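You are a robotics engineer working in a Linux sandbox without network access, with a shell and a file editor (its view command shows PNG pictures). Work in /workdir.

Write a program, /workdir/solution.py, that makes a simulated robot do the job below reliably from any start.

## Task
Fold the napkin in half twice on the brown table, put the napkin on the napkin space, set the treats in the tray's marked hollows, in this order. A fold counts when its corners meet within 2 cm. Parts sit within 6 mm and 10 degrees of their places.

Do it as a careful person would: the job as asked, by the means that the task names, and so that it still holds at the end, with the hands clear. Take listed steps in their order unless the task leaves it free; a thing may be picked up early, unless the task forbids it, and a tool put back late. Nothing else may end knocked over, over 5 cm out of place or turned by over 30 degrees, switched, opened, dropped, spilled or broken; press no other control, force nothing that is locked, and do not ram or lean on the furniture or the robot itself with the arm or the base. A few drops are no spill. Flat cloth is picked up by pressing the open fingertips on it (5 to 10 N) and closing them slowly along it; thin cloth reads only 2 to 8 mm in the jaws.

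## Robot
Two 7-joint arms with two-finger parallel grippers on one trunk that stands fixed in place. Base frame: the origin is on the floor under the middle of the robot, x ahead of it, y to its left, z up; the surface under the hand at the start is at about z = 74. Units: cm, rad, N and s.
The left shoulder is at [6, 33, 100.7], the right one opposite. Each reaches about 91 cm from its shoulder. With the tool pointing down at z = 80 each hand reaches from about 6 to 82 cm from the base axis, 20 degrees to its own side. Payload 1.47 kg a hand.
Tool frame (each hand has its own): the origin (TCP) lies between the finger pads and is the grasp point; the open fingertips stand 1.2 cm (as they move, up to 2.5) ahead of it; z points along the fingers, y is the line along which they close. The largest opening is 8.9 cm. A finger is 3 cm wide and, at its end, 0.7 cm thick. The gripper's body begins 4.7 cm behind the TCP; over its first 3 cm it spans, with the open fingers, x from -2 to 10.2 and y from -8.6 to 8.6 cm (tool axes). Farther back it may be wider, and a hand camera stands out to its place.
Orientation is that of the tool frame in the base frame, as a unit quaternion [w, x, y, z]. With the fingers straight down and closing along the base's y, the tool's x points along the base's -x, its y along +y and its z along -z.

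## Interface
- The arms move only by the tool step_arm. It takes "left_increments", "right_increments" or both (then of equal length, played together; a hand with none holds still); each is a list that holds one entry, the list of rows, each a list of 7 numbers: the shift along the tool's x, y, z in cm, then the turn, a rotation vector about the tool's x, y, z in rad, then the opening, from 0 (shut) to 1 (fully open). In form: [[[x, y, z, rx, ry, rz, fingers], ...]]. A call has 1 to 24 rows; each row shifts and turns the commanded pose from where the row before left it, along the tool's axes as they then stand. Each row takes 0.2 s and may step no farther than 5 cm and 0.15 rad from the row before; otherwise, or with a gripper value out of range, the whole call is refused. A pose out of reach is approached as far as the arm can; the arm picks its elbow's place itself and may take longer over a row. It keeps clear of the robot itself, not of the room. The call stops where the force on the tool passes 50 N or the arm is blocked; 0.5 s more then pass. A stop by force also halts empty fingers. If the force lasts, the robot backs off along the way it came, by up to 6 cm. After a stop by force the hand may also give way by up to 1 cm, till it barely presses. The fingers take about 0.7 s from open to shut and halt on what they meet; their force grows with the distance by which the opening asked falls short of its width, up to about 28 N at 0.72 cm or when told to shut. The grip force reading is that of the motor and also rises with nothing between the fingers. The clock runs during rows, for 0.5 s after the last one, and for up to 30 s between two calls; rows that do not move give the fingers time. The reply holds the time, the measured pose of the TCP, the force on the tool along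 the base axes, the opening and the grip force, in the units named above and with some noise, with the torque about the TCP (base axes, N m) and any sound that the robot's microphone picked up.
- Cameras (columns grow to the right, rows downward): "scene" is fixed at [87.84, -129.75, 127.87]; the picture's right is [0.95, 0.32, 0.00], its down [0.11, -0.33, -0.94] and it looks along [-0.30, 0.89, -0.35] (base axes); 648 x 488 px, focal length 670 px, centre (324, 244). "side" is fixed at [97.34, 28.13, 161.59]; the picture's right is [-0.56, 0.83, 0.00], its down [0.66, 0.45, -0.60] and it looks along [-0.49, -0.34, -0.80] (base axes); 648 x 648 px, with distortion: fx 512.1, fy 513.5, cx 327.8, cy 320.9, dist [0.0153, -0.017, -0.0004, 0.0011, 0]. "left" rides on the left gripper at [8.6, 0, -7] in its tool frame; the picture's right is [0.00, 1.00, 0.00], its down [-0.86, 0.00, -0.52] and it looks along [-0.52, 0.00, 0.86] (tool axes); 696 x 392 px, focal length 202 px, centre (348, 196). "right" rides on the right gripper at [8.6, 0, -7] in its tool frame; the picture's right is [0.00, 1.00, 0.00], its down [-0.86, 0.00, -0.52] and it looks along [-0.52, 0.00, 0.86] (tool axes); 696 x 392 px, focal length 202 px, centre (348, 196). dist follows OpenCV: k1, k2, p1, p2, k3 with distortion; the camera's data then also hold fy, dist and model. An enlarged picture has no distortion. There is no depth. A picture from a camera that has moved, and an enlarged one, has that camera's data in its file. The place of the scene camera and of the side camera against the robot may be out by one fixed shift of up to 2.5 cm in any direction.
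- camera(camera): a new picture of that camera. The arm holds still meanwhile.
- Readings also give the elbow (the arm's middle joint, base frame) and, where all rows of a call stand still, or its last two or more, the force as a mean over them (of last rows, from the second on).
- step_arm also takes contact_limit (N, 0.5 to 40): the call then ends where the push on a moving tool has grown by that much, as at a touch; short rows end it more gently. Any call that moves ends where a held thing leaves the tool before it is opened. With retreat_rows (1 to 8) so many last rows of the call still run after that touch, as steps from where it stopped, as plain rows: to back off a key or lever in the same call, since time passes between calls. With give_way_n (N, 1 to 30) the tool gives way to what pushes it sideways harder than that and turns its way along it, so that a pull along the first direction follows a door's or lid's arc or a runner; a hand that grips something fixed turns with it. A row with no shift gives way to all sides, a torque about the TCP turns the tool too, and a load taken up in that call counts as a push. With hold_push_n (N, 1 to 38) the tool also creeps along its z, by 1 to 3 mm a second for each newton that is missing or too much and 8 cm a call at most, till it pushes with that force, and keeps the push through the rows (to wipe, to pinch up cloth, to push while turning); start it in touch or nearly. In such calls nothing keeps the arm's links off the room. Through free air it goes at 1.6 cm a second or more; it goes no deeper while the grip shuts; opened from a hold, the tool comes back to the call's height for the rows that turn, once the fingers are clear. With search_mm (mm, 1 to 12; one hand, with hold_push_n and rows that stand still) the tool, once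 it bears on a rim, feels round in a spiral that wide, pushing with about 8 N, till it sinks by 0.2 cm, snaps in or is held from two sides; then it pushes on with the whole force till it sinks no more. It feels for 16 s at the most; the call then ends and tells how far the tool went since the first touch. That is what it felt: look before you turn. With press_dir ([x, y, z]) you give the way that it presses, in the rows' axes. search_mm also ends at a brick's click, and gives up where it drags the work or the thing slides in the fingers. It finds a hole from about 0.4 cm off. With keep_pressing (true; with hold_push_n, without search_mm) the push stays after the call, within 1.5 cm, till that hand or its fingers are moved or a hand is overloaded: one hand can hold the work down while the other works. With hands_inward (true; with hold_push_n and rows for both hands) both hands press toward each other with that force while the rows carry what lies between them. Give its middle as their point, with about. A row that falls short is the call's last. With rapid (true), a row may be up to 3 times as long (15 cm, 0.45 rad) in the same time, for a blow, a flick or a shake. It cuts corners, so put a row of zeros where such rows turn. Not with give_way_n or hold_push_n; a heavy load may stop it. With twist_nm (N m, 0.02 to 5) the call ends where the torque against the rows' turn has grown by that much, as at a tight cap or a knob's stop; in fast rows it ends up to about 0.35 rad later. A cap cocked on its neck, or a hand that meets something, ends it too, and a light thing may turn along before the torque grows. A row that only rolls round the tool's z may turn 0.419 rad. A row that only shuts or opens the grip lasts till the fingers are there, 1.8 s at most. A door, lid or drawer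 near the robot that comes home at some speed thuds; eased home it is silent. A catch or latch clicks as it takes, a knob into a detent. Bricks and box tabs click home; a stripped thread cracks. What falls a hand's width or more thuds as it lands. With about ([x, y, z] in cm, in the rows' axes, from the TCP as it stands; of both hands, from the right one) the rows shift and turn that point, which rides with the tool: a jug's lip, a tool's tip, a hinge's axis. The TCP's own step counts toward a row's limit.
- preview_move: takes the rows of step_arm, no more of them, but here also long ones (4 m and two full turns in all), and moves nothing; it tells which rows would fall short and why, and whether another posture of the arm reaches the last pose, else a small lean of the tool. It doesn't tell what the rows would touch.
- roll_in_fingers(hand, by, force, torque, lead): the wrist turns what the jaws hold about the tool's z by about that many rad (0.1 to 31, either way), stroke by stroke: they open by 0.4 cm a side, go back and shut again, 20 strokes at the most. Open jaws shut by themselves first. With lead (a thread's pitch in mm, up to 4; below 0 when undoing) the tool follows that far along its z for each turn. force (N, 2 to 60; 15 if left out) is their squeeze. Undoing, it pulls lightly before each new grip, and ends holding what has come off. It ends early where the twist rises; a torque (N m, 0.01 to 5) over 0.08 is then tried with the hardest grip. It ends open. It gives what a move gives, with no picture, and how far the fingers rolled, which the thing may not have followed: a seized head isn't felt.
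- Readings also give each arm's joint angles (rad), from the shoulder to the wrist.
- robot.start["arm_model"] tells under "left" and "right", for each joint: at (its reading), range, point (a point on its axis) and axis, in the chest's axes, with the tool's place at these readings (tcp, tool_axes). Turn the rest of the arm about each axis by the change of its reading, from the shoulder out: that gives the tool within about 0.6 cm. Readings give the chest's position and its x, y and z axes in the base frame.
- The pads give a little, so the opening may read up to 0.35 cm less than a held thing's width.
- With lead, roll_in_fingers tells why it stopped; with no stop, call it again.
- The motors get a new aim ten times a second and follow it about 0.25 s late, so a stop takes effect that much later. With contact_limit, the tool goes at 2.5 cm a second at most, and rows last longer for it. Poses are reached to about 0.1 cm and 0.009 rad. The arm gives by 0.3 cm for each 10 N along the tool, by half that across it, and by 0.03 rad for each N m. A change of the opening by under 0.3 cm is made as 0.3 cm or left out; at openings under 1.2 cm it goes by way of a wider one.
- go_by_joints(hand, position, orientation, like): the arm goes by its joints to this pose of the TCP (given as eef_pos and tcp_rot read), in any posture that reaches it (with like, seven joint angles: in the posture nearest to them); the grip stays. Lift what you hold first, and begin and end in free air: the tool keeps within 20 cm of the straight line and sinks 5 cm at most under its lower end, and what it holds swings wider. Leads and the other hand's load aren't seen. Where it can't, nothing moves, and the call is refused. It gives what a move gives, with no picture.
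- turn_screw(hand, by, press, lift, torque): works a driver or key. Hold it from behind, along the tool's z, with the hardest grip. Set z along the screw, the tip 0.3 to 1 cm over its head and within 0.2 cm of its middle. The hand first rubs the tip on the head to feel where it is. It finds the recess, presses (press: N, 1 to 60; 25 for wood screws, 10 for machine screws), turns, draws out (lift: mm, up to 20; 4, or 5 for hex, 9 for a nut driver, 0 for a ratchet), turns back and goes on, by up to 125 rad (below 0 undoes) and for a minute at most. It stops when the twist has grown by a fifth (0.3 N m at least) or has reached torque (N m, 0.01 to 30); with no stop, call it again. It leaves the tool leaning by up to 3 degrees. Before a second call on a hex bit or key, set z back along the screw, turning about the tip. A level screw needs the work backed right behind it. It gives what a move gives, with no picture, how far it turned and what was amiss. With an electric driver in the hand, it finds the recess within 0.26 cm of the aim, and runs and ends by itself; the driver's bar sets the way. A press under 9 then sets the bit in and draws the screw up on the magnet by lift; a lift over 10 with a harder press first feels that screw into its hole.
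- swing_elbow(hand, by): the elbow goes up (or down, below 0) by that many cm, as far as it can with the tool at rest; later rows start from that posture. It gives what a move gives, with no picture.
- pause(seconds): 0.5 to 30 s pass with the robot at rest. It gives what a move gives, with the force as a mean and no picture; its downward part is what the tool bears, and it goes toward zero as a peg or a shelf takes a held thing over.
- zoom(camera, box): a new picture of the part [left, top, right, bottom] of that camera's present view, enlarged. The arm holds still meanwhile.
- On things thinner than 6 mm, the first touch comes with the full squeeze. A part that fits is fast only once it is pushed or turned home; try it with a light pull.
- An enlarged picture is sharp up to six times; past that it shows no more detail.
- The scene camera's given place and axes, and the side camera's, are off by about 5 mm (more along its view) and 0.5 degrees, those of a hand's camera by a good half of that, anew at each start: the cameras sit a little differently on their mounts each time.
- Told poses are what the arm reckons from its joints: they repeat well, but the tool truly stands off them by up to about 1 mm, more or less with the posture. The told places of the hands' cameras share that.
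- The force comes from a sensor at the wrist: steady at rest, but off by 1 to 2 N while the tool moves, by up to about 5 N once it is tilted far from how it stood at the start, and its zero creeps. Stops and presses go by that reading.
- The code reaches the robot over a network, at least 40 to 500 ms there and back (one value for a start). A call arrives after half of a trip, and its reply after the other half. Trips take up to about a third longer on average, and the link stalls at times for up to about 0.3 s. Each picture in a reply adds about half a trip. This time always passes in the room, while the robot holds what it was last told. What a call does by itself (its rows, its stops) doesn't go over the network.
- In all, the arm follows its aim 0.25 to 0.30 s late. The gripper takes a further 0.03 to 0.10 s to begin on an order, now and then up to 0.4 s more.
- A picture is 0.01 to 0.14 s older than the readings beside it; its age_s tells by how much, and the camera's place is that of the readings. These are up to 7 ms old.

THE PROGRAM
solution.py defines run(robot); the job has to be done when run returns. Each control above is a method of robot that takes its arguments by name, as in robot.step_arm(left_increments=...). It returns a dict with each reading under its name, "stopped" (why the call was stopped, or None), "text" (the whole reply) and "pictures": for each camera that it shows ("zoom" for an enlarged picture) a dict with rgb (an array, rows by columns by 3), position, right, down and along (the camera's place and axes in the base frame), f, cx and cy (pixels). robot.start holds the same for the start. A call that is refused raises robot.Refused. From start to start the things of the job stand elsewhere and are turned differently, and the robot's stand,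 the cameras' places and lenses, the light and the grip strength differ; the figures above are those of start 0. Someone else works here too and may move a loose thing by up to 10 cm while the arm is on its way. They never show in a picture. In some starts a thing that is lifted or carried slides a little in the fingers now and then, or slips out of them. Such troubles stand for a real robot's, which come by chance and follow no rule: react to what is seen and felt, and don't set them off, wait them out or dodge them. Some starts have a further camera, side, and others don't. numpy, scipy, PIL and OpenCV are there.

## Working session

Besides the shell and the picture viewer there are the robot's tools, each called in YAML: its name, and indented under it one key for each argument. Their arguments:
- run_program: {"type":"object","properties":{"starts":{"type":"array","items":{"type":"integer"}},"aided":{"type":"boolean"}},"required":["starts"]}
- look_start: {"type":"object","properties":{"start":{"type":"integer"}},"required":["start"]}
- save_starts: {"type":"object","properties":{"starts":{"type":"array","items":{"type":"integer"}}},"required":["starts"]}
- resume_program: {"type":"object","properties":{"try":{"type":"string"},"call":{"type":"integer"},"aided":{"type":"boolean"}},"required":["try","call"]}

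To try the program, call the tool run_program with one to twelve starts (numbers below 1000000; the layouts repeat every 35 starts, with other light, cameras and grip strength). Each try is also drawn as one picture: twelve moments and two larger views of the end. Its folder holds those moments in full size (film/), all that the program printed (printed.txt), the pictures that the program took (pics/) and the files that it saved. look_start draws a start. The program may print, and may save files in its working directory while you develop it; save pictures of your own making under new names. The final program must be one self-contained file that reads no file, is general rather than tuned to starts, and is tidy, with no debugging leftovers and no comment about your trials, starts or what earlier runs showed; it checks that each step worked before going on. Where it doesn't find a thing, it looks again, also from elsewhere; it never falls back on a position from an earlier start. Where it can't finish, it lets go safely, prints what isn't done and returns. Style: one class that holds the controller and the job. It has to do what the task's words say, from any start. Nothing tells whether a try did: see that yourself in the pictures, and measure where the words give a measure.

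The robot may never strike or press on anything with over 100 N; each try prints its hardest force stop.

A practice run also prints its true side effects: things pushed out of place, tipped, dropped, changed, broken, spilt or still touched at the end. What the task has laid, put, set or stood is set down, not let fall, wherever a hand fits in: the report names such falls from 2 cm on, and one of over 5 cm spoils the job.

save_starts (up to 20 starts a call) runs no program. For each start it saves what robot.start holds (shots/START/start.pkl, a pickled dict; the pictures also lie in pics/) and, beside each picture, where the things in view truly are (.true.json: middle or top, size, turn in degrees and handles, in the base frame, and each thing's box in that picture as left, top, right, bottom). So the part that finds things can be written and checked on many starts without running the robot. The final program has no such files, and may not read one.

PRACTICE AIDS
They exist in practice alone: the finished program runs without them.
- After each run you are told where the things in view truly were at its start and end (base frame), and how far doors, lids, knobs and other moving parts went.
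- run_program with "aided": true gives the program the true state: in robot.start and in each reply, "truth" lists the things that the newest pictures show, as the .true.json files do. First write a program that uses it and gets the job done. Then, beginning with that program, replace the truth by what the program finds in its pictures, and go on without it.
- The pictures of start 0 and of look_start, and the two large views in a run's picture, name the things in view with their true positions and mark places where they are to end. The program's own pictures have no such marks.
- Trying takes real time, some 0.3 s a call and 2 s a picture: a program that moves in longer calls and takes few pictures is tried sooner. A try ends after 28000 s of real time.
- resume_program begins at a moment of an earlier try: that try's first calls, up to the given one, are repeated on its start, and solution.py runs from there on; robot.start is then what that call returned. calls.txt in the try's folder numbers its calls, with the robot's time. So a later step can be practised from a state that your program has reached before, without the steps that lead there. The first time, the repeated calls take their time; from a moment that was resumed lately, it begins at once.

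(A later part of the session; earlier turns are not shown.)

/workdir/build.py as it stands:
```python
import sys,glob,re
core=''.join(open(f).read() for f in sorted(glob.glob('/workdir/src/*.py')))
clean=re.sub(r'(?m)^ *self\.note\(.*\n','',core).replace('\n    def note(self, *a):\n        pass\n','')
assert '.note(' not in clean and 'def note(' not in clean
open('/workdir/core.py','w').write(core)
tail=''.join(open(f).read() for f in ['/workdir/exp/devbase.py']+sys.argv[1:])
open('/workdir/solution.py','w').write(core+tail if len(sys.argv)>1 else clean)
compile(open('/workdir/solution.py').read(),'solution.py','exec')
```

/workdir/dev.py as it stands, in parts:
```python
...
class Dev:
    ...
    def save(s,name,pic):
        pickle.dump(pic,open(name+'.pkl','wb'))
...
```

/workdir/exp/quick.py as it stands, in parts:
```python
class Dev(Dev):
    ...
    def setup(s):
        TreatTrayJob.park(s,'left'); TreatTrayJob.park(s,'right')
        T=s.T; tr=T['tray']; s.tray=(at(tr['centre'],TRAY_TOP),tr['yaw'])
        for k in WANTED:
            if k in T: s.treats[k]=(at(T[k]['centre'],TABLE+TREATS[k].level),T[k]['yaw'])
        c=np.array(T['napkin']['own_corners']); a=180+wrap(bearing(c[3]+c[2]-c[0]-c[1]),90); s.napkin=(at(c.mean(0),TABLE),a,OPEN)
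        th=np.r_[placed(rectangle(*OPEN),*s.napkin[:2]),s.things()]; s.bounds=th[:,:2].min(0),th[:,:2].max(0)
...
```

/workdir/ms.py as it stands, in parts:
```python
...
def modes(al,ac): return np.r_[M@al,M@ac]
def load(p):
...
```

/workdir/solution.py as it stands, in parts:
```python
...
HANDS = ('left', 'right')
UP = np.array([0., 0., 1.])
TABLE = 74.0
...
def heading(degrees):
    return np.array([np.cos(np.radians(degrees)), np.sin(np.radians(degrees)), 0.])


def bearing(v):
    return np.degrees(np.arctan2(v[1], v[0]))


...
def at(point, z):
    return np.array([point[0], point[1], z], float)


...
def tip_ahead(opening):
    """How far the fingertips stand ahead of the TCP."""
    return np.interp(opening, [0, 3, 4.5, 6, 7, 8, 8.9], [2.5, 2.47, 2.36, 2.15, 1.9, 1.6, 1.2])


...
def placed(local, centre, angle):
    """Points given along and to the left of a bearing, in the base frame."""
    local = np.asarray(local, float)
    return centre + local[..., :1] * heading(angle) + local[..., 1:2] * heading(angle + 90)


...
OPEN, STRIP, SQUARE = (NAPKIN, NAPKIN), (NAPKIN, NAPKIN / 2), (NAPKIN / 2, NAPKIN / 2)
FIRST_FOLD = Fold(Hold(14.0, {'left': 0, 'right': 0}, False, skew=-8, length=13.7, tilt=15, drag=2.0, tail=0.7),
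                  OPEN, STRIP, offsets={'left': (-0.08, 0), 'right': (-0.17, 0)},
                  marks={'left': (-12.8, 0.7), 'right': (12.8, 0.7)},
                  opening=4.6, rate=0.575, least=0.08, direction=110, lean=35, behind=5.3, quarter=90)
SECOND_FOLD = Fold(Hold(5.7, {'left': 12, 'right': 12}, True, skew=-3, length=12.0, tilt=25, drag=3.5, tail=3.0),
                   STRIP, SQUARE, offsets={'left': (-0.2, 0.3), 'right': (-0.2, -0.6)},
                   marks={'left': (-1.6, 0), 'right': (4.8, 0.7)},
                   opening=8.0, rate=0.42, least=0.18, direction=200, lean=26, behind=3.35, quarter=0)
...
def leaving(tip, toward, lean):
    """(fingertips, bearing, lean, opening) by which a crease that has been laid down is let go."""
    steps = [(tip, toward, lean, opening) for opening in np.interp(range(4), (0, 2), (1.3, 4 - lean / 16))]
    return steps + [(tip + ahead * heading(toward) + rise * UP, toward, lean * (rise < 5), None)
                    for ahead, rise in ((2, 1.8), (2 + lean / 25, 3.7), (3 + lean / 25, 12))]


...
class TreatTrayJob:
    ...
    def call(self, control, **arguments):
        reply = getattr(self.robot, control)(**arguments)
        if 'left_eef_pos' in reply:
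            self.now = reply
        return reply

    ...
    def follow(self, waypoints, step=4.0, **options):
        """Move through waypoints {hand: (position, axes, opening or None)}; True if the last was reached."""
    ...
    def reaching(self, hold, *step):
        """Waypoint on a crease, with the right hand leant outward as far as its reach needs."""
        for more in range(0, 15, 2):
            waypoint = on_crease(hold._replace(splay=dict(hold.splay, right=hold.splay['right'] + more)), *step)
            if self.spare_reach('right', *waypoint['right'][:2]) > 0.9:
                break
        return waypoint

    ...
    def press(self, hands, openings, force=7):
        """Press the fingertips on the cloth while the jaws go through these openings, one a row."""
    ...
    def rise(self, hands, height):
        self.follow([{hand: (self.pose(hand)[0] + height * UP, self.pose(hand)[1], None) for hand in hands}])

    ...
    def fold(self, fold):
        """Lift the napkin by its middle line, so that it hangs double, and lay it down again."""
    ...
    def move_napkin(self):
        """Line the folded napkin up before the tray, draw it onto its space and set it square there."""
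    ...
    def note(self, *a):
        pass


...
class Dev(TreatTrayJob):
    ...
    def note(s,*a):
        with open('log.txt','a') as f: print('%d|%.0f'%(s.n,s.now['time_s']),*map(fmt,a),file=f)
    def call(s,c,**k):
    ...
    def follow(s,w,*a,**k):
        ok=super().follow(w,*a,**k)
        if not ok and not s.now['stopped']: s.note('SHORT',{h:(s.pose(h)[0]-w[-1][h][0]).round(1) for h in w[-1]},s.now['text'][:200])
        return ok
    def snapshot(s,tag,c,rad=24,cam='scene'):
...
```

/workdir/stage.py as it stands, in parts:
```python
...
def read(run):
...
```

```bash
cd /workdir && cat exp/st.py; cat > sqs.py <<'E'
import sys,glob,re,numpy as np
from ms import modes
for p in sys.argv[1:]:
  G={}
  for r in sorted(glob.glob(f'runs/{p}*')):
    try: t=open(r+'/log.txt').read()
    except: continue
    m=re.findall(r'CLOTH square gap ([\d.]+) along \[(.*?)\] across \[(.*?)\]',t)
    if not m: continue
    v=(re.findall(r' VAR (.*)',t) or [''])[0][:22]
    al,ac=(np.array(x.split(),float) for x in m[0][1:]); md=modes(al,ac)
    G.setdefault(v if len(sys.argv)<4 else '',[]).append(np.r_[float(m[0][0]),md])
  for v,X in G.items():
    X=np.array(X); print(p,'%-22s'%v,len(X),'mean',X.mean(0),'sd',X.std(0),'ULac',np.sort(X[:,4]).round(1))
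E
python sqs.py 056 057; python sqs.py 049 051 054 058 059 060 061 063 064 065 066 067 068 070 071
```

```text
class Dev(Dev):
    gather=0; rate=.278; push=7
    def park(s,h):
        if s.napkin[2]==SQUARE and s.ferry: TreatTrayJob.park(s,h)
    def lead(s,hold,steps):
        TreatTrayJob.lead(s,hold,steps)
        if s.napkin[2]!=OPEN: s.rec('lead',steps[-1][:2])
    def rec(s,tag,extra=None,look=True):
        d=dict(tag=tag,extra=extra,napkin=s.napkin,t=s.now['time_s'],stopped=s.now.get('stopped'))
        if look: d['c']=s.corners()
        for h in HANDS: d[h]=dict(pose=s.pose(h),F=np.array(s.now[h+'_ft_force']),T=np.array(s.now[h+'_torque']),w=s.width(h),spare=s.spare_reach(h,*s.pose(h)))
        s.R=getattr(s,'R',[])+[d]; pickle.dump(s.R,open('rec.pkl','wb'))
    def see_napkin(s):
        try: return super().see_napkin()
        finally: s.rec('seen',look=False); s.R[-1]['c']=np.array(s.T['napkin']['own_corners']); pickle.dump(s.R,open('rec.pkl','wb'))
    def close(self,hands,openings):
        for _ in range(6):
            rows = [[[0] * 6 + [width / FULL_OPENING] for width in openings[:24]]]
            reply = self.call('step_arm', hold_push_n=self.push, **{hand + '_increments': rows for hand in hands})
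            openings = openings[openings < max(map(self.width, hands))] if reply['stopped'] else openings[24:]
            if not len(openings): break
    def pinch(self,poses,opening,rate):
        if self.napkin[2]==OPEN: return super().pinch(poses,opening,rate)
        sunk = tip_ahead(0) - tip_ahead(opening) - 0.9; rate=self.rate
        self.follow([{hand: (position + sunk * axes[:, 2] + z * UP, axes, opening) for hand, (position, axes, _) in poses.items()} for z in (5, 0)])
        self.rec('above',poses,False)
        if self.gather:
            part=opening-self.gather
            self.close(poses,np.r_[[opening]*3,np.linspace(opening,part,round(self.gather/.33)+1),part]); self.rec('closing')
            rows=[[0,0,z,0,0,0,w/FULL_OPENING] for z,w in ((-.6,part),(-.5,part),(0,part),(0,opening),(0,opening),(1.,opening))]
            self.call('step_arm',**{h+'_increments':[rows] for h in poses}); self.rec('closing')
        self.close(poses,np.r_[[opening] * 3, np.linspace(opening, 0, round(opening / rate) + 1), 0, 0]); self.rec('closing')
        self.opening.update(dict.fromkeys(poses, 0.))
        self.note('pinch', [(hand, self.width(hand)) for hand in poses])
def trial(j,name,off,lean,gather=0,length=10.8,ferry=False,across=(.3,-.6),opening=FULL_OPENING,**k):
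    j.gather=gather; j.ferry=ferry; j.__dict__.update(k); j.note('VAR',name); off-=.1*isinstance(j,Dev)*hasattr(j,'setup')
    j.setup() if hasattr(j,'setup') else j.survey()
    try:
        j.fold(FIRST_FOLD)
        j.fold(SECOND_FOLD._replace(hold=SECOND_FOLD.hold._replace(length=length),lean=lean,opening=opening,behind=length-8.65,offsets={'left':(off,across[0]),'right':(off,across[1])}))
        if ferry: j.move_napkin()
    finally: print(name,*j.gaps,'real %.0f'%(time.time()-j.t0))
056 g12l0                  3 mean [ 2.13 -0.57 -0.33 -0.93  0.08 -0.07 -0.63] sd [ 0.36  0.86  0.41  0.83  0.96  0.19  0.63] ULac [-0.80 -0.30  1.40]
056 g19l0                  3 mean [ 1.35 -0.75 -0.47 -0.63  0.57  0.10 -0.63] sd [ 0.40  0.29  0.26  0.21  0.31  0.28  0.19] ULac [ 0.30  0.40  1.00]
056 g12l15                 3 mean [ 1.67 -0.55 -0.60 -0.10  0.55 -0.10 -0.07] sd [ 0.40  0.76  0.50  0.28  0.71  0.29  0.12] ULac [-0.10  0.20  1.50]
056 g19l15                 3 mean [ 1.38 -0.88 -0.00 -0.70 -0.10  0.50 -0.57] sd [ 0.20  0.06  0.08  0.49  0.12  0.29  0.24] ULac [-0.20 -0.10  0.10]
057 o80                    3 mean [ 1.09 -0.23  0.07 -0.73 -0.12  0.43 -0.47] sd [ 0.19  0.20  0.17  0.09  0.27  0.54  0.09] ULac [-0.40 -0.20  0.20]
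057 o89                    3 mean [ 1.08 -0.02 -0.17 -0.40  0.22  0.07 -0.30] sd [ 0.09  0.16  0.26  0.14  0.73  0.17  0.28] ULac [-0.80  0.60  0.90]
057 o74                    3 mean [ 0.95 -0.27 -0.00 -0.53  0.07  0.10 -0.03] sd [ 0.14  0.34  0.22  0.26  0.27  0.16  0.31] ULac [-0.20  0.10  0.40]
057 o84                    3 mean [ 0.82 -0.07 -0.53 -0.47 -0.27  0.00 -0.13] sd [ 0.13  0.28  0.12  0.21  0.22  0.16  0.12] ULac [-0.60 -0.20 -0.00]
049                        11 mean [ 2.17 -0.96 -0.17 -1.53  0.12  0.24 -0.10] sd [ 2.18  1.29  0.40  2.00  0.38  0.26  0.57] ULac [-0.50 -0.20 -0.20 -0.10  0.10  0.10  0.20  0.30  0.50  0.60  0.80]
051                        12 mean [ 1.04 -0.02 -0.47 -0.05 -0.15 -0.12 -0.09] sd [ 0.35  0.31  0.37  0.38  0.61  0.26  0.46] ULac [-0.80 -0.80 -0.70 -0.60 -0.50 -0.20 -0.20 -0.10 -0.10 -0.00  0.80  1.20]
054                        12 mean [ 1.42  0.62 -0.39 -0.49  0.13 -0.08 -0.47] sd [ 0.60  0.48  0.48  0.50  0.58  0.21  0.34] ULac [-0.90 -0.30 -0.30 -0.20 -0.10 -0.00  0.00  0.10  0.50  0.60  0.70  1.40]
058                        12 mean [ 1.21 -0.34 -0.17 -0.37 -0.07  0.07 -0.23] sd [ 0.33  0.53  0.30  0.32  0.43  0.24  0.23] ULac [-0.80 -0.40 -0.40 -0.40 -0.20 -0.20 -0.10 -0.00  0.20  0.40  0.40  0.80]
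059                        12 mean [ 1.38 -0.08 -0.36 -0.37  0.22  0.04 -0.22] sd [ 0.62  0.54  0.47  0.69  0.48  0.33  0.77] ULac [-0.60 -0.60 -0.20  0.10  0.20  0.20  0.40  0.40  0.40  0.60  0.70  1.00]
060                        12 mean [ 1.20 -0.15 -0.27 -0.32  0.47  0.16 -0.11] sd [ 1.11  0.37  0.29  0.27  0.57  0.59  0.69] ULac [ 0.00  0.10  0.10  0.20  0.20  0.20  0.30  0.40  0.50  0.70  0.70  2.20]
061                        6 mean [ 1.29 -0.22 -0.50 -0.13  0.32 -0.50 -0.67] sd [ 0.54  0.43  0.42  0.44  0.29  0.65  0.33] ULac [-0.10 -0.10  0.20  0.50  0.50  0.60]
063                        12 mean [ 1.21 -0.23 -0.31 -0.16  0.03  0.01 -0.09] sd [ 0.41  0.25  0.26  0.56  0.68  0.32  0.52] ULac [-0.70 -0.60 -0.50 -0.50 -0.50 -0.10 -0.10 -0.00  0.20  0.50  1.00  1.60]
064                        12 mean [ 1.65 -0.63 -0.26 -0.53 -0.18  0.19 -0.14] sd [ 0.85  0.69  0.22  0.60  0.86  0.35  0.48] ULac [-1.10 -0.90 -0.90 -0.80 -0.70 -0.50 -0.10 -0.10  0.10  0.30  0.40  2.20]
065                        11 mean [ 1.17 -0.11 -0.25 -0.36  0.44 -0.08 -0.28] sd [ 0.57  0.34  0.27  0.34  0.52  0.19  0.67] ULac [-0.50  0.10  0.10  0.20  0.20  0.30  0.30  0.50  1.00  1.20  1.40]
066                        12 mean [ 1.10 -0.18 -0.32 -0.35 -0.00  0.02 -0.38] sd [ 0.33  0.38  0.20  0.44  0.45  0.30  0.35] ULac [-0.80 -0.60 -0.40 -0.30 -0.10  0.10  0.10  0.20  0.30  0.40  0.50  0.80]
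067                        12 mean [ 1.04 -0.22 -0.20 -0.50 -0.02  0.11 -0.21] sd [ 0.38  0.27  0.39  0.44  0.32  0.45  0.33] ULac [-0.80 -0.30 -0.20 -0.20 -0.10  0.00  0.10  0.10  0.30  0.30  0.30  0.40]
068                        12 mean [ 1.10 -0.15 -0.40 -0.24  0.12  0.03 -0.33] sd [ 0.25  0.38  0.32  0.43  0.48  0.35  0.24] ULac [-0.60 -0.40 -0.20 -0.10 -0.10 -0.00  0.00  0.20  0.20  0.40  0.90  1.10]
070                        12 mean [ 1.83  0.08 -0.46 -0.53 -0.03  0.15 -0.51] sd [ 0.66  0.61  0.57  0.32  0.55  0.55  0.54] ULac [-1.30 -0.40 -0.40 -0.30 -0.20 -0.10  0.10  0.10  0.10  0.40  0.80  0.80]
071                        12 mean [ 1.43 -0.32 -0.52 -0.71  0.38 -0.42 -0.43] sd [ 0.38  0.34  0.43  0.39  0.48  0.52  0.42] ULac [-0.30 -0.10 -0.10  0.00  0.10  0.20  0.40  0.60  0.70  0.80  1.00  1.20]
```

```bash
cd /workdir && cat > wreg.py <<'E'
import sys,glob,re,numpy as np
from ms import modes
X=[]
for p in '051 054 057 058 059 060 063 064 065 066 067 068 071'.split():
  for r in sorted(glob.glob(f'runs/{p}*')):
    t=open(r+'/log.txt').read()
    m=re.findall(r'CLOTH square gap ([\d.]+) along \[(.*?)\] across \[(.*?)\] z \[.*?\] top (\S+)',t)
    s=re.findall(r'CLOTH strip gap ([\d.]+) along \[(.*?)\] across \[(.*?)\] z \[.*?\] top (\S+)',t)
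    w=re.findall(r'pinch \(\(left ([\d.]+)\) \(right ([\d.]+)\)\)',t)
    pl=re.findall(r' plan (\S+) \[(.*?)\]',t)
    if not m or len(w)!=2 or len(pl)!=2 or ' VAR Y' in t: continue
    al,ac=(np.array(x.split(),float) for x in m[0][1:3]); md=modes(al,ac)
    sa,sc=(np.array(x.split(),float) for x in s[-1][1:3])
    p1,p2=(np.array(q[1].split(),float) for q in pl)
    X.append(np.r_[int(r.split('start')[1]),float(m[0][0]),md,np.array(w[1],float),float(s[-1][3]),sa[0]-sa[3],sa[1]-sa[2],sc[0]-sc[3],sc[1]-sc[2],p1[2],min(p1[3],35),p2[2],p2[0],p2[1],float(m[0][3]),t.count('SHORT')])
X=np.array(X); N='wl wr top1 s03al s12al s03ac s12ac dir1 lean1 dir2 x2 y2 top2 short'.split()
print(len(X))
for i,n in enumerate(N): print('%-6s %.2f sd %.2f'%(n,X[:,8+i].mean(),X[:,8+i].std()),' '.join('%5.2f'%np.corrcoef(X[:,8+i],X[:,k])[0,1] for k in range(1,8)))
np.set_printoptions(precision=2,linewidth=250)
for x in X[np.argsort(-X[:,5])[:14]]: print(int(x[0]),int(x[0])%35,x[1:])
np.save('sq.npy',X)
E
python wreg.py
```

```text
146
wl     0.25 sd 0.04 -0.05 -0.25 -0.09  0.04 -0.22 -0.01 -0.07
wr     0.22 sd 0.03 -0.01  0.10 -0.07 -0.15  0.06 -0.07 -0.03
top1   75.43 sd 0.26  0.18 -0.01 -0.06  0.02 -0.02 -0.21  0.08
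s03al  0.01 sd 0.19  0.22  0.22  0.34 -0.22  0.14 -0.03 -0.13
s12al  -0.04 sd 0.17  0.16  0.27 -0.06 -0.49  0.36  0.23 -0.16
s03ac  -0.14 sd 0.25  0.04  0.16  0.07 -0.29  0.27  0.49 -0.01
s12ac  0.12 sd 0.18  0.01 -0.03 -0.11  0.17 -0.06 -0.09  0.40
dir1   110.99 sd 3.39 -0.04  0.02  0.02 -0.02 -0.00  0.06  0.03
lean1  27.60 sd 10.62 -0.04 -0.01  0.09 -0.10  0.02  0.16  0.06
dir2   199.12 sd 3.91 -0.03  0.09  0.06 -0.17  0.03  0.08 -0.07
x2     44.82 sd 2.29 -0.06 -0.15 -0.07  0.02  0.15 -0.06 -0.03
y2     11.44 sd 3.66  0.03  0.11 -0.09  0.13 -0.09 -0.05 -0.01
top2   76.43 sd 0.57  0.21 -0.02 -0.03 -0.30  0.06  0.12 -0.23
short  2.14 sd 4.04  0.08 -0.01 -0.04 -0.00  0.04 -0.00  0.04
2354 9 [  2.95   0.25  -0.20  -0.70   2.15   0.90   0.80   0.19   0.19  75.60   0.10   0.30   0.70   0.30 109.40  33.57 200.80  46.35   8.93  76.20   0.00]
2249 9 [  1.93   0.00  -0.30  -0.30   1.65  -0.10   0.40   0.24   0.24  75.40   0.20   0.00   0.00   0.10 109.92  32.92 200.72  46.44   8.73  76.40  19.00]
31 31 [  2.85   1.70  -0.20  -1.00   1.45   0.00  -0.30   0.25   0.25  75.40   0.20   0.10  -0.20   0.20 109.17  33.37 200.00  42.00  12.00  76.20   1.00]
2430 15 [  1.49  -0.50   0.00  -0.20   1.35   0.00   0.10   0.23   0.21  75.50  -0.20  -0.30  -0.50   0.20 109.98  32.37 200.69  46.17   8.20  76.50   0.00]
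1270 10 [  1.92   0.50  -0.70   0.30   1.25  -0.20   0.70   0.25   0.20  76.10  -0.10   0.20  -0.10   0.40 113.48  32.27 199.65  43.14  12.09  76.40   1.00]
4345 5 [  1.73  -0.40  -0.30  -1.10   1.25  -0.30  -0.60   0.21   0.21  75.30   0.20   0.30  -0.30   0.00 111.27  16.32 197.52  46.05  10.25  77.10   2.00]
2427 12 [  1.75  -0.10  -0.60  -0.80   1.20   0.20   0.40   0.23   0.20  75.80  -0.30  -0.10   0.10   0.60 109.46   0.14 179.90  42.12  22.99  76.30   3.00]
2748 18 [  1.50   0.30   0.00  -0.40   1.10   0.00  -0.60   0.29   0.23  75.80   0.30   0.10   0.10  -0.40 115.17  17.98 199.11  49.05  14.77  76.00   1.00]
4380 5 [  2.10  -0.60  -1.10  -1.30   1.05  -0.90  -1.00   0.25   0.25  75.70   0.10   0.10  -0.30  -0.10 106.71  12.54 196.62  46.54  10.35  76.90   2.00]
2279 4 [  1.50  -0.25  -0.20  -0.70   1.00   0.60  -0.40   0.24   0.21  74.90   0.20   0.40   0.60   0.20 109.29  33.47 200.95  46.77   9.12  76.90  17.00]
1930 5 [  2.22   1.05  -0.60  -0.70   1.00  -0.30  -0.50   0.19   0.26  75.50   0.00   0.10   0.00   0.10 111.27  16.32 199.31  46.01  10.45  76.30   1.00]
2757 27 [  1.21  -0.10  -0.40  -0.40   0.95   0.30  -0.20   0.27   0.19  75.40  -0.10   0.00   0.20   0.10 110.95  34.22 200.66  46.42   8.56  76.20   3.00]
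1743 28 [  1.02   0.10  -0.30  -0.30   0.85   0.00  -0.10   0.19   0.19  75.70   0.20   0.20   0.30   0.30 110.68  34.80 200.00  42.00  12.00  77.00   0.00]
4417 7 [  1.12  -0.30  -0.30  -0.70   0.85  -0.20   0.10   0.22   0.37  75.70  -0.20   0.10  -0.30   0.20 112.14  34.63 200.37  46.37   8.65  76.00   1.00]
```

```bash
cd /workdir && cat >> wreg.py <<'E'
print('by layout')
L=X[:,0].astype(int)%35
for l in sorted(set(L)):
    if (L==l).sum()>2: print(l,np.sort(X[L==l,5]).round(1))
A=np.c_[np.ones(len(X)),X[:,11:15],X[:,10]-75.4,X[:,8]-.25,X[:,9]-.22]
for k,n in zip(range(2,8),'ULal 03al 12al ULac 03ac 12ac'.split()):
    b=np.linalg.lstsq(A,X[:,k],rcond=None)[0]; r=X[:,k]-A@b; se=r.std()*np.sqrt(np.diag(np.linalg.inv(A.T@A)))
    print(n,b.round(2),'t',(b/se).round(1),'sd %.2f>%.2f'%(X[:,k].std(),r.std()))
E
python wreg.py | sed -n '/by layout/,$p'; python - <<'E'
import re,glob,numpy as np
for p in '060 063 064 065 066 067 068 070 071'.split():
    S=[]
    for r in sorted(glob.glob(f'/workdir/runs/{p}*')):
        s=re.findall(r'CLOTH strip gap ([\d.]+) along \[(.*?)\] across \[(.*?)\]',open(r+'/log.txt').read())
        if s:
            sa,sc=(np.array(x.split(),float) for x in s[-1][1:3]); S.append([sa[0]-sa[3],sa[1]-sa[2],sc[0]-sc[3],sc[1]-sc[2]])
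    src=open(r+'/solution.py').read()
    print(p,np.median(S,0).round(2),np.std(S,0).round(2),re.findall(r'FIRST_FOLD = .*?skew=(-?\d+)',src),re.findall(r"offsets=(\{.*?\})",src)[:2])
E
```

```text
by layout
0 [-0.60 -0.50 -0.20 -0.10  0.10  0.20  0.20  0.30  0.40  0.40  0.50  0.60  0.70]
1 [-0.80 -0.70 -0.20  0.80]
2 [-0.60 -0.20  0.50]
3 [-0.80 -0.60 -0.60 -0.60 -0.40 -0.20  0.10  0.20  0.40  0.50  0.80]
4 [-0.90 -0.40 -0.10 -0.10  0.10  0.10  1.00]
5 [-0.20 -0.20 -0.00  0.10  0.30  1.00  1.00  1.20]
7 [-0.70 -0.40 -0.10 -0.10  0.00  0.00  0.20  0.20  0.50  0.80  0.80]
9 [-0.80 -0.30  0.10  0.20  0.30  1.60  2.20]
10 [-0.50 -0.10 -0.00  0.20  0.20  1.20]
11 [-0.80 -0.10  0.20]
12 [-0.60 -0.40  1.20]
13 [-0.50 -0.10 -0.10  0.20  0.40]
15 [ 0.10  0.20  0.30  0.40  1.40]
17 [-0.50 -0.00  0.10]
22 [-0.90 -0.80 -0.40 -0.20 -0.20 -0.00  0.10  0.20  0.20  0.40  0.40  0.40  0.60  0.70]
24 [-0.30  0.00  0.10  0.10  0.70]
26 [-0.60 -0.50 -0.30 -0.20]
27 [ 0.00  0.30  0.90]
28 [-0.80 -0.40 -0.20 -0.20 -0.10 -0.00  0.10  0.10  0.20  0.40  0.60  0.70  0.90]
ULal [-0.12  0.41  0.68 -0.04  0.15  0.05 -3.08  2.17] t [-2.80  2.30  2.70 -0.30  0.80  0.40 -3.30  1.70] sd 0.44>0.40
03al [-0.28  0.64 -0.51  0.17 -0.21 -0.02 -0.73 -0.21] t [-7.90  4.30 -2.50  1.20 -1.30 -0.20 -1.00 -0.20] sd 0.36>0.33
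12al [-0.42 -0.28 -1.12 -0.04  0.03 -0.04  0.63 -2.78] t [-10.20  -1.70  -4.80  -0.20   0.10  -0.30   0.70  -2.30] sd 0.44>0.37
ULac [ 0.15  0.19  0.96  0.19  0.13  0.09 -3.28  1.61] t [ 2.80  0.90  3.20  0.90  0.50  0.50 -2.80  1.00] sd 0.55>0.49
03ac [ 0.10 -0.26 -0.10  0.73 -0.07 -0.10  0.21 -0.82] t [ 2.90 -1.80 -0.50  5.60 -0.40 -0.90  0.30 -0.80] sd 0.36>0.31
12ac [-0.33 -0.11 -0.23  0.22  0.81  0.11 -0.28 -0.54] t [-8.60 -0.70 -1.00  1.50  4.60  0.90 -0.30 -0.50] sd 0.39>0.35
060 [-0.05 -0.05 -0.05  0.15] [0.29 0.3  0.64 0.24] ['-5'] ["{'left': (-0.08, 0), 'right': (-0.17, 0)}", "{'left': (-0.35, 0.3), 'right': (-0.35, -0.6)}"]
063 [ 0.05 -0.1  -0.05  0.2 ] [0.14 0.21 0.27 0.15] ['-5'] ["{'left': (-0.08, 0), 'right': (-0.17, 0)}", "{'left': (-0.2, 0.3), 'right': (-0.2, -0.6)}"]
064 [-0.05  0.   -0.05  0.2 ] [0.12 0.15 0.29 0.1 ] ['-5'] ["{'left': (-0.08, 0), 'right': (-0.17, 0)}", "{'left': (-0.2, 0.3), 'right': (-0.2, -0.6)}"]
065 [-0.1 -0.1 -0.2  0.2] [0.28 0.29 0.3  0.55] ['-5'] ["{'left': (-0.08, 0), 'right': (-0.17, 0)}", "{'left': (-0.2, 0.3), 'right': (-0.2, -0.6)}"]
066 [ 0.    0.   -0.05  0.1 ] [0.16 0.19 0.31 0.12] ['-5'] ["{'left': (-0.08, 0), 'right': (-0.17, 0)}", "{'left': (-0.2, 0.3), 'right': (-0.2, -0.6)}"]
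067 [ 0.1  -0.05 -0.1   0.15] [0.2  0.17 0.23 0.14] ['-5'] ["{'left': (-0.08, 0), 'right': (-0.17, 0)}", "{'left': (-0.2, 0.3), 'right': (-0.2, -0.6)}"]
068 [-0.1  -0.05 -0.1   0.1 ] [0.21 0.16 0.29 0.17] ['-5'] ["{'left': (-0.08, 0), 'right': (-0.17, 0)}", "{'left': (-0.2, 0.3), 'right': (-0.2, -0.6)}"]
070 [ 0.    0.05 -0.35  0.2 ] [0.15 0.15 0.26 0.11] ['-8'] ["{'left': (-0.08, 0), 'right': (-0.17, 0)}", "{'left': (-0.2, 0.3), 'right': (-0.2, -0.6)}"]
071 [ 0.1   0.05 -0.3   0.1 ] [0.24 0.1  0.19 0.12] ['-8'] ["{'left': (-0.08, 0), 'right': (-0.17, 0)}", "{'left': (-0.2, 0.3), 'right': (-0.2, -0.6)}"]
```

```bash
cd /workdir && cat > boot.py <<'E'
import numpy as np
from ms import load,M
np.set_printoptions(precision=2,suppress=True)
X=np.load('sq.npy'); st=X[:,0]
sq=X[(st<4100)&(st>1650),2:8]
D=[d for p in ('066','067','068') for d in load(p)]
dr=np.array([d['end'][2]-d['sq'][2] for d in D])
print(len(sq),sq.mean(0),sq.std(0)); print(len(dr),dr.mean(0),dr.std(0))
S=np.array([d['sq'][2] for d in D]); print('slope of change on sq',[round(np.polyfit(S[:,k],dr[:,k],1)[0],2) for k in range(6)])
Mi=np.linalg.pinv(M)
def gaps(m):
    c=np.stack([m[:,:3]@Mi.T,m[:,3:]@Mi.T],-1); return np.linalg.norm(c[:,:,None]-c[:,None],axis=-1).max((1,2))
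E=(sq[:,None]+dr[None]).reshape(-1,6)
def pf(sh): g=gaps(E+sh); return np.mean(1/(1+np.exp(-(g-2)/.08))),g.mean()
print('base',pf(0))
for k,n in enumerate('ULal 03al 12al ULac 03ac 12ac'.split()):
    print(n,[(d,round(100*pf(np.eye(6)[k]*d+(k!=3)*np.eye(6)[3]*-.35)[0],1)) for d in (-.8,-.6,-.4,-.2,0,.2,.4)])
from scipy import optimize
r=optimize.minimize(lambda s:pf(s)[0],-E.mean(0),method='Nelder-Mead'); print(r.x,pf(r.x))
E
python boot.py
```

```text
110 [-0.19 -0.26 -0.37  0.11  0.05 -0.24] [ 0.37  0.31  0.41  0.53  0.32  0.37]
32 [ 0.16 -0.10  0.44  0.41 -0.01  0.52] [ 0.39  0.29  0.24  0.41  0.33  0.32]
slope of change on sq [np.float64(-0.32), np.float64(-0.27), np.float64(0.14), np.float64(-0.14), np.float64(-0.35), np.float64(-0.29)]
base (np.float64(0.14443365902957955), np.float64(1.3670599374760448))
ULal [(-0.8, np.float64(19.5)), (-0.6, np.float64(15.0)), (-0.4, np.float64(12.2)), (-0.2, np.float64(10.7)), (0, np.float64(10.1)), (0.2, np.float64(10.7)), (0.4, np.float64(12.1))]
03al [(-0.8, np.float64(17.9)), (-0.6, np.float64(14.8)), (-0.4, np.float64(12.7)), (-0.2, np.float64(11.2)), (0, np.float64(10.1)), (0.2, np.float64(9.5)), (0.4, np.float64(9.1))]
12al [(-0.8, np.float64(13.0)), (-0.6, np.float64(11.4)), (-0.4, np.float64(10.4)), (-0.2, np.float64(10.0)), (0, np.float64(10.1)), (0.2, np.float64(10.9)), (0.4, np.float64(12.3))]
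ULac [(-0.8, np.float64(10.8)), (-0.6, np.float64(9.5)), (-0.4, np.float64(9.8)), (-0.2, np.float64(11.6)), (0, np.float64(14.4)), (0.2, np.float64(18.3)), (0.4, np.float64(23.3))]
03ac [(-0.8, np.float64(16.1)), (-0.6, np.float64(13.8)), (-0.4, np.float64(12.0)), (-0.2, np.float64(10.8)), (0, np.float64(10.1)), (0.2, np.float64(10.2)), (0.4, np.float64(10.8))]
12ac [(-0.8, np.float64(11.1)), (-0.6, np.float64(9.8)), (-0.4, np.float64(9.3)), (-0.2, np.float64(9.4)), (0, np.float64(10.1)), (0.2, np.float64(11.4)), (0.4, np.float64(13.4))]
[ 0.21  0.59 -0.08 -0.63 -0.15 -0.30] (np.float64(0.07044705729048538), np.float64(1.2567091321830348))
```

```bash
cd /workdir && for r in runs/071*; do echo $r $(grep -E " VAR" $r/log.txt | awk '{print $3}') $(grep " OFF " $r/log.txt | sed -E 's/.*OFF (\S+) gap (\S+).* top (\S+).*/\1:\2:\3/'); done
```

```text
runs/071_start4200 P pinched:23.56:77.30 base:1.42:78.10 tray:2.20:77.10 P0:2.20:76.30 P1:2.20:76.30 P2:2.10:76.30 P3:2.19:76.00 P4:2.19:76.00 P5:2.10:76.00
runs/071_start4235 S pinched:24.04:77.40 base:1.66:78.00 tray:1.00:77.10 S0:1.17:77.10 S1:1.21:76.80 S2:1.49:77.20 S3:1.39:76.90 S4:1.49:76.50 S5:5.00:80.20
runs/071_start4274 P pinched:24.70:77.10 base:1.47:78.00 tray:0.94:77.20 P0:1.01:77.10 P1:0.88:77.10 P2:0.99:77.10 P3:1.12:76.20 P4:1.12:76.10 P5:1.14:76.10
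runs/071_start4309 S pinched:23.56:77.30 base:1.21:78.00 tray:1.08:77.70 S0:1.17:77.80 S1:1.20:77.50 S2:1.62:77.40 S3:1.57:77.50 S4:1.56:77.30 S5:1.64:77.70
runs/071_start4345 P pinched:24.99:77.10 base:1.55:78.00 tray:1.92:79.20 P0:2.04:78.90 P1:2.04:78.80 P2:2.16:78.70 P3:2.04:78.70 P4:2.04:78.70 P5:1.87:78.70
runs/071_start4380 S pinched:24.74:77.30 base:2.06:77.90 tray:2.31:77.10 S0:2.52:76.80 S1:2.26:76.80 S2:2.10:76.80 S3:2.51:76.70 S4:2.36:76.70 S5:2.75:76.70
runs/071_start4417 P pinched:24.16:77.30 base:1.03:78.00 tray:1.21:76.70 P0:1.31:76.60 P1:1.31:76.60 P2:1.31:76.50 P3:1.26:76.40 P4:1.22:76.30 P5:1.31:76.30
runs/071_start4452 S pinched:23.82:77.10 base:0.95:78.00 tray:1.30:78.40 S0:1.40:78.00 S1:0.94:77.40 S2:1.24:77.10 S3:1.63:77.20 S4:1.78:77.20 S5:1.09:77.20
runs/071_start4513 P pinched:24.13:77.20 base:1.02:78.20 tray:1.20:77.00 P0:1.20:77.00 P1:1.10:77.00 P2:1.10:77.00 P3:1.20:76.20 P4:1.10:76.30 P5:1.20:76.10
runs/071_start4548 S pinched:25.05:77.20 base:1.98:77.90 tray:1.65:77.10 S0:1.91:77.10 S1:1.91:76.70 S2:2.32:77.40 S3:2.22:76.50 S4:2.06:77.40 S5:1.96:77.50
runs/071_start4584 P pinched:23.37:77.10 base:0.90:78.10 tray:0.95:76.70 P0:1.14:76.50 P1:1.14:76.40 P2:1.12:76.40 P3:1.12:76.10 P4:1.11:76.10 P5:1.11:76.10
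runs/071_start4619 S pinched:24.68:77.40 base:1.84:78.10 tray:1.61:77.00 S0:1.71:76.90 S1:1.55:76.50 S2:1.61:76.70 S3:1.75:76.40 S4:1.80:76.60 S5:1.81:76.70
```

```bash
cd /workdir && cat > exp/cr.py <<'E'
class Dev(Dev):
    def make_way(s): pass
    def corners(s,c=None):
        s.call('zoom',camera='scene',box=[0,0,648,488]); return np.array(s.T['napkin']['own_corners'])
    def offs(s,tag,tip,a):
        c=s.corners(); k=(c-at(tip,74))@np.c_[heading(a),heading(a+90),UP]
        s.note('OFF',tag,'gap',max(np.linalg.norm(p-q) for p in c for q in c),'along',k[:,0].round(2),'across',k[:,1].round(2),'z',k[:,2].round(1),'top',s.T['napkin']['top_z'])
    def strip(s,tag,tip,a):
        c=s.corners(); k=(c-at(tip,74))@np.c_[heading(a+90),heading(a+180),UP]
        s.note('STRIP',tag,np.r_[k[0,:2]-k[3,:2],k[1,:2]-k[2,:2]].round(2),'edge',k[:,1].mean(),'top',s.T['napkin']['top_z']); s.snapshot(tag,tip,20)
    def lay(s,hold,stages):
        end,d,lean=stages[-1][-1]
        if s.napkin[2]==OPEN:
            super().lay(hold,stages); s.strip('laid',end,d)
            h=hold._replace(half=9.33,skew=0)
            for sh in (-5.33,0,5.33):
                spot=at(placed((1.0,sh),end,d),TABLE)
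                s.follow([s.reaching(h,spot+z*UP,d,0,1.5) for z in (3.5,.9)],step=3)
                s.press(HANDS,np.array([1.5]*8),10); s.rise(HANDS,3.5)
            s.rise(HANDS,6); s.strip('ironed',end,d)
        elif s.napkin[2]==STRIP:
            l,r=(p+tip_ahead(0)*a[:,2] for p,a in map(s.pose,HANDS))
            s.offs('pinched',(l+r)/2,bearing(r-l)-90+360*(bearing(r-l)<90))
            super().lay(hold,stages); s.offs('free',end,d)
        else:
            S=stages[0]; s.offs('scooped',*S[0][:2])
            for a,b in (0,4),(4,8),(8,11),(11,14),(14,17):
                s.lead(hold,S[a:b]); s.offs('d%d'%b,*S[b-1][:2])
            s.follow([s.reaching(hold,*step) for step in leaving(*S[-1])]); s.offs('tray',*S[-1][:2])
    def shift_napkin(s,place,direction):
        if place[2]<74.5:
            super().shift_napkin(place,direction); s.offs('slid',*s.napkin[:2])
    def lead(s,hold,steps): TreatTrayJob.lead(s,hold,steps)
@guarded
def run(j):
    j.note('VAR','iron')
    j.setup(); j.fold(FIRST_FOLD._replace(hold=FIRST_FOLD.hold._replace(skew=-6))); j.fold(SECOND_FOLD._replace(hold=SECOND_FOLD.hold._replace(skew=-4)))
    try: j.move_napkin()
    except Failed as e: print(e)
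    print(*j.gaps,'real %.0f'%(time.time()-j.t0))
E
python build.py exp/quick.py exp/cr.py && python -c "
import ast;ast.parse(open('solution.py').read())"; python -c "print([35*k+l for k,l in zip(range(133,145),(0,4,5,7,33,34,0,4,5,7,33,9))])"
```

```text
[4655, 4694, 4730, 4767, 4828, 4864, 4865, 4904, 4940, 4977, 5038, 5049]
```

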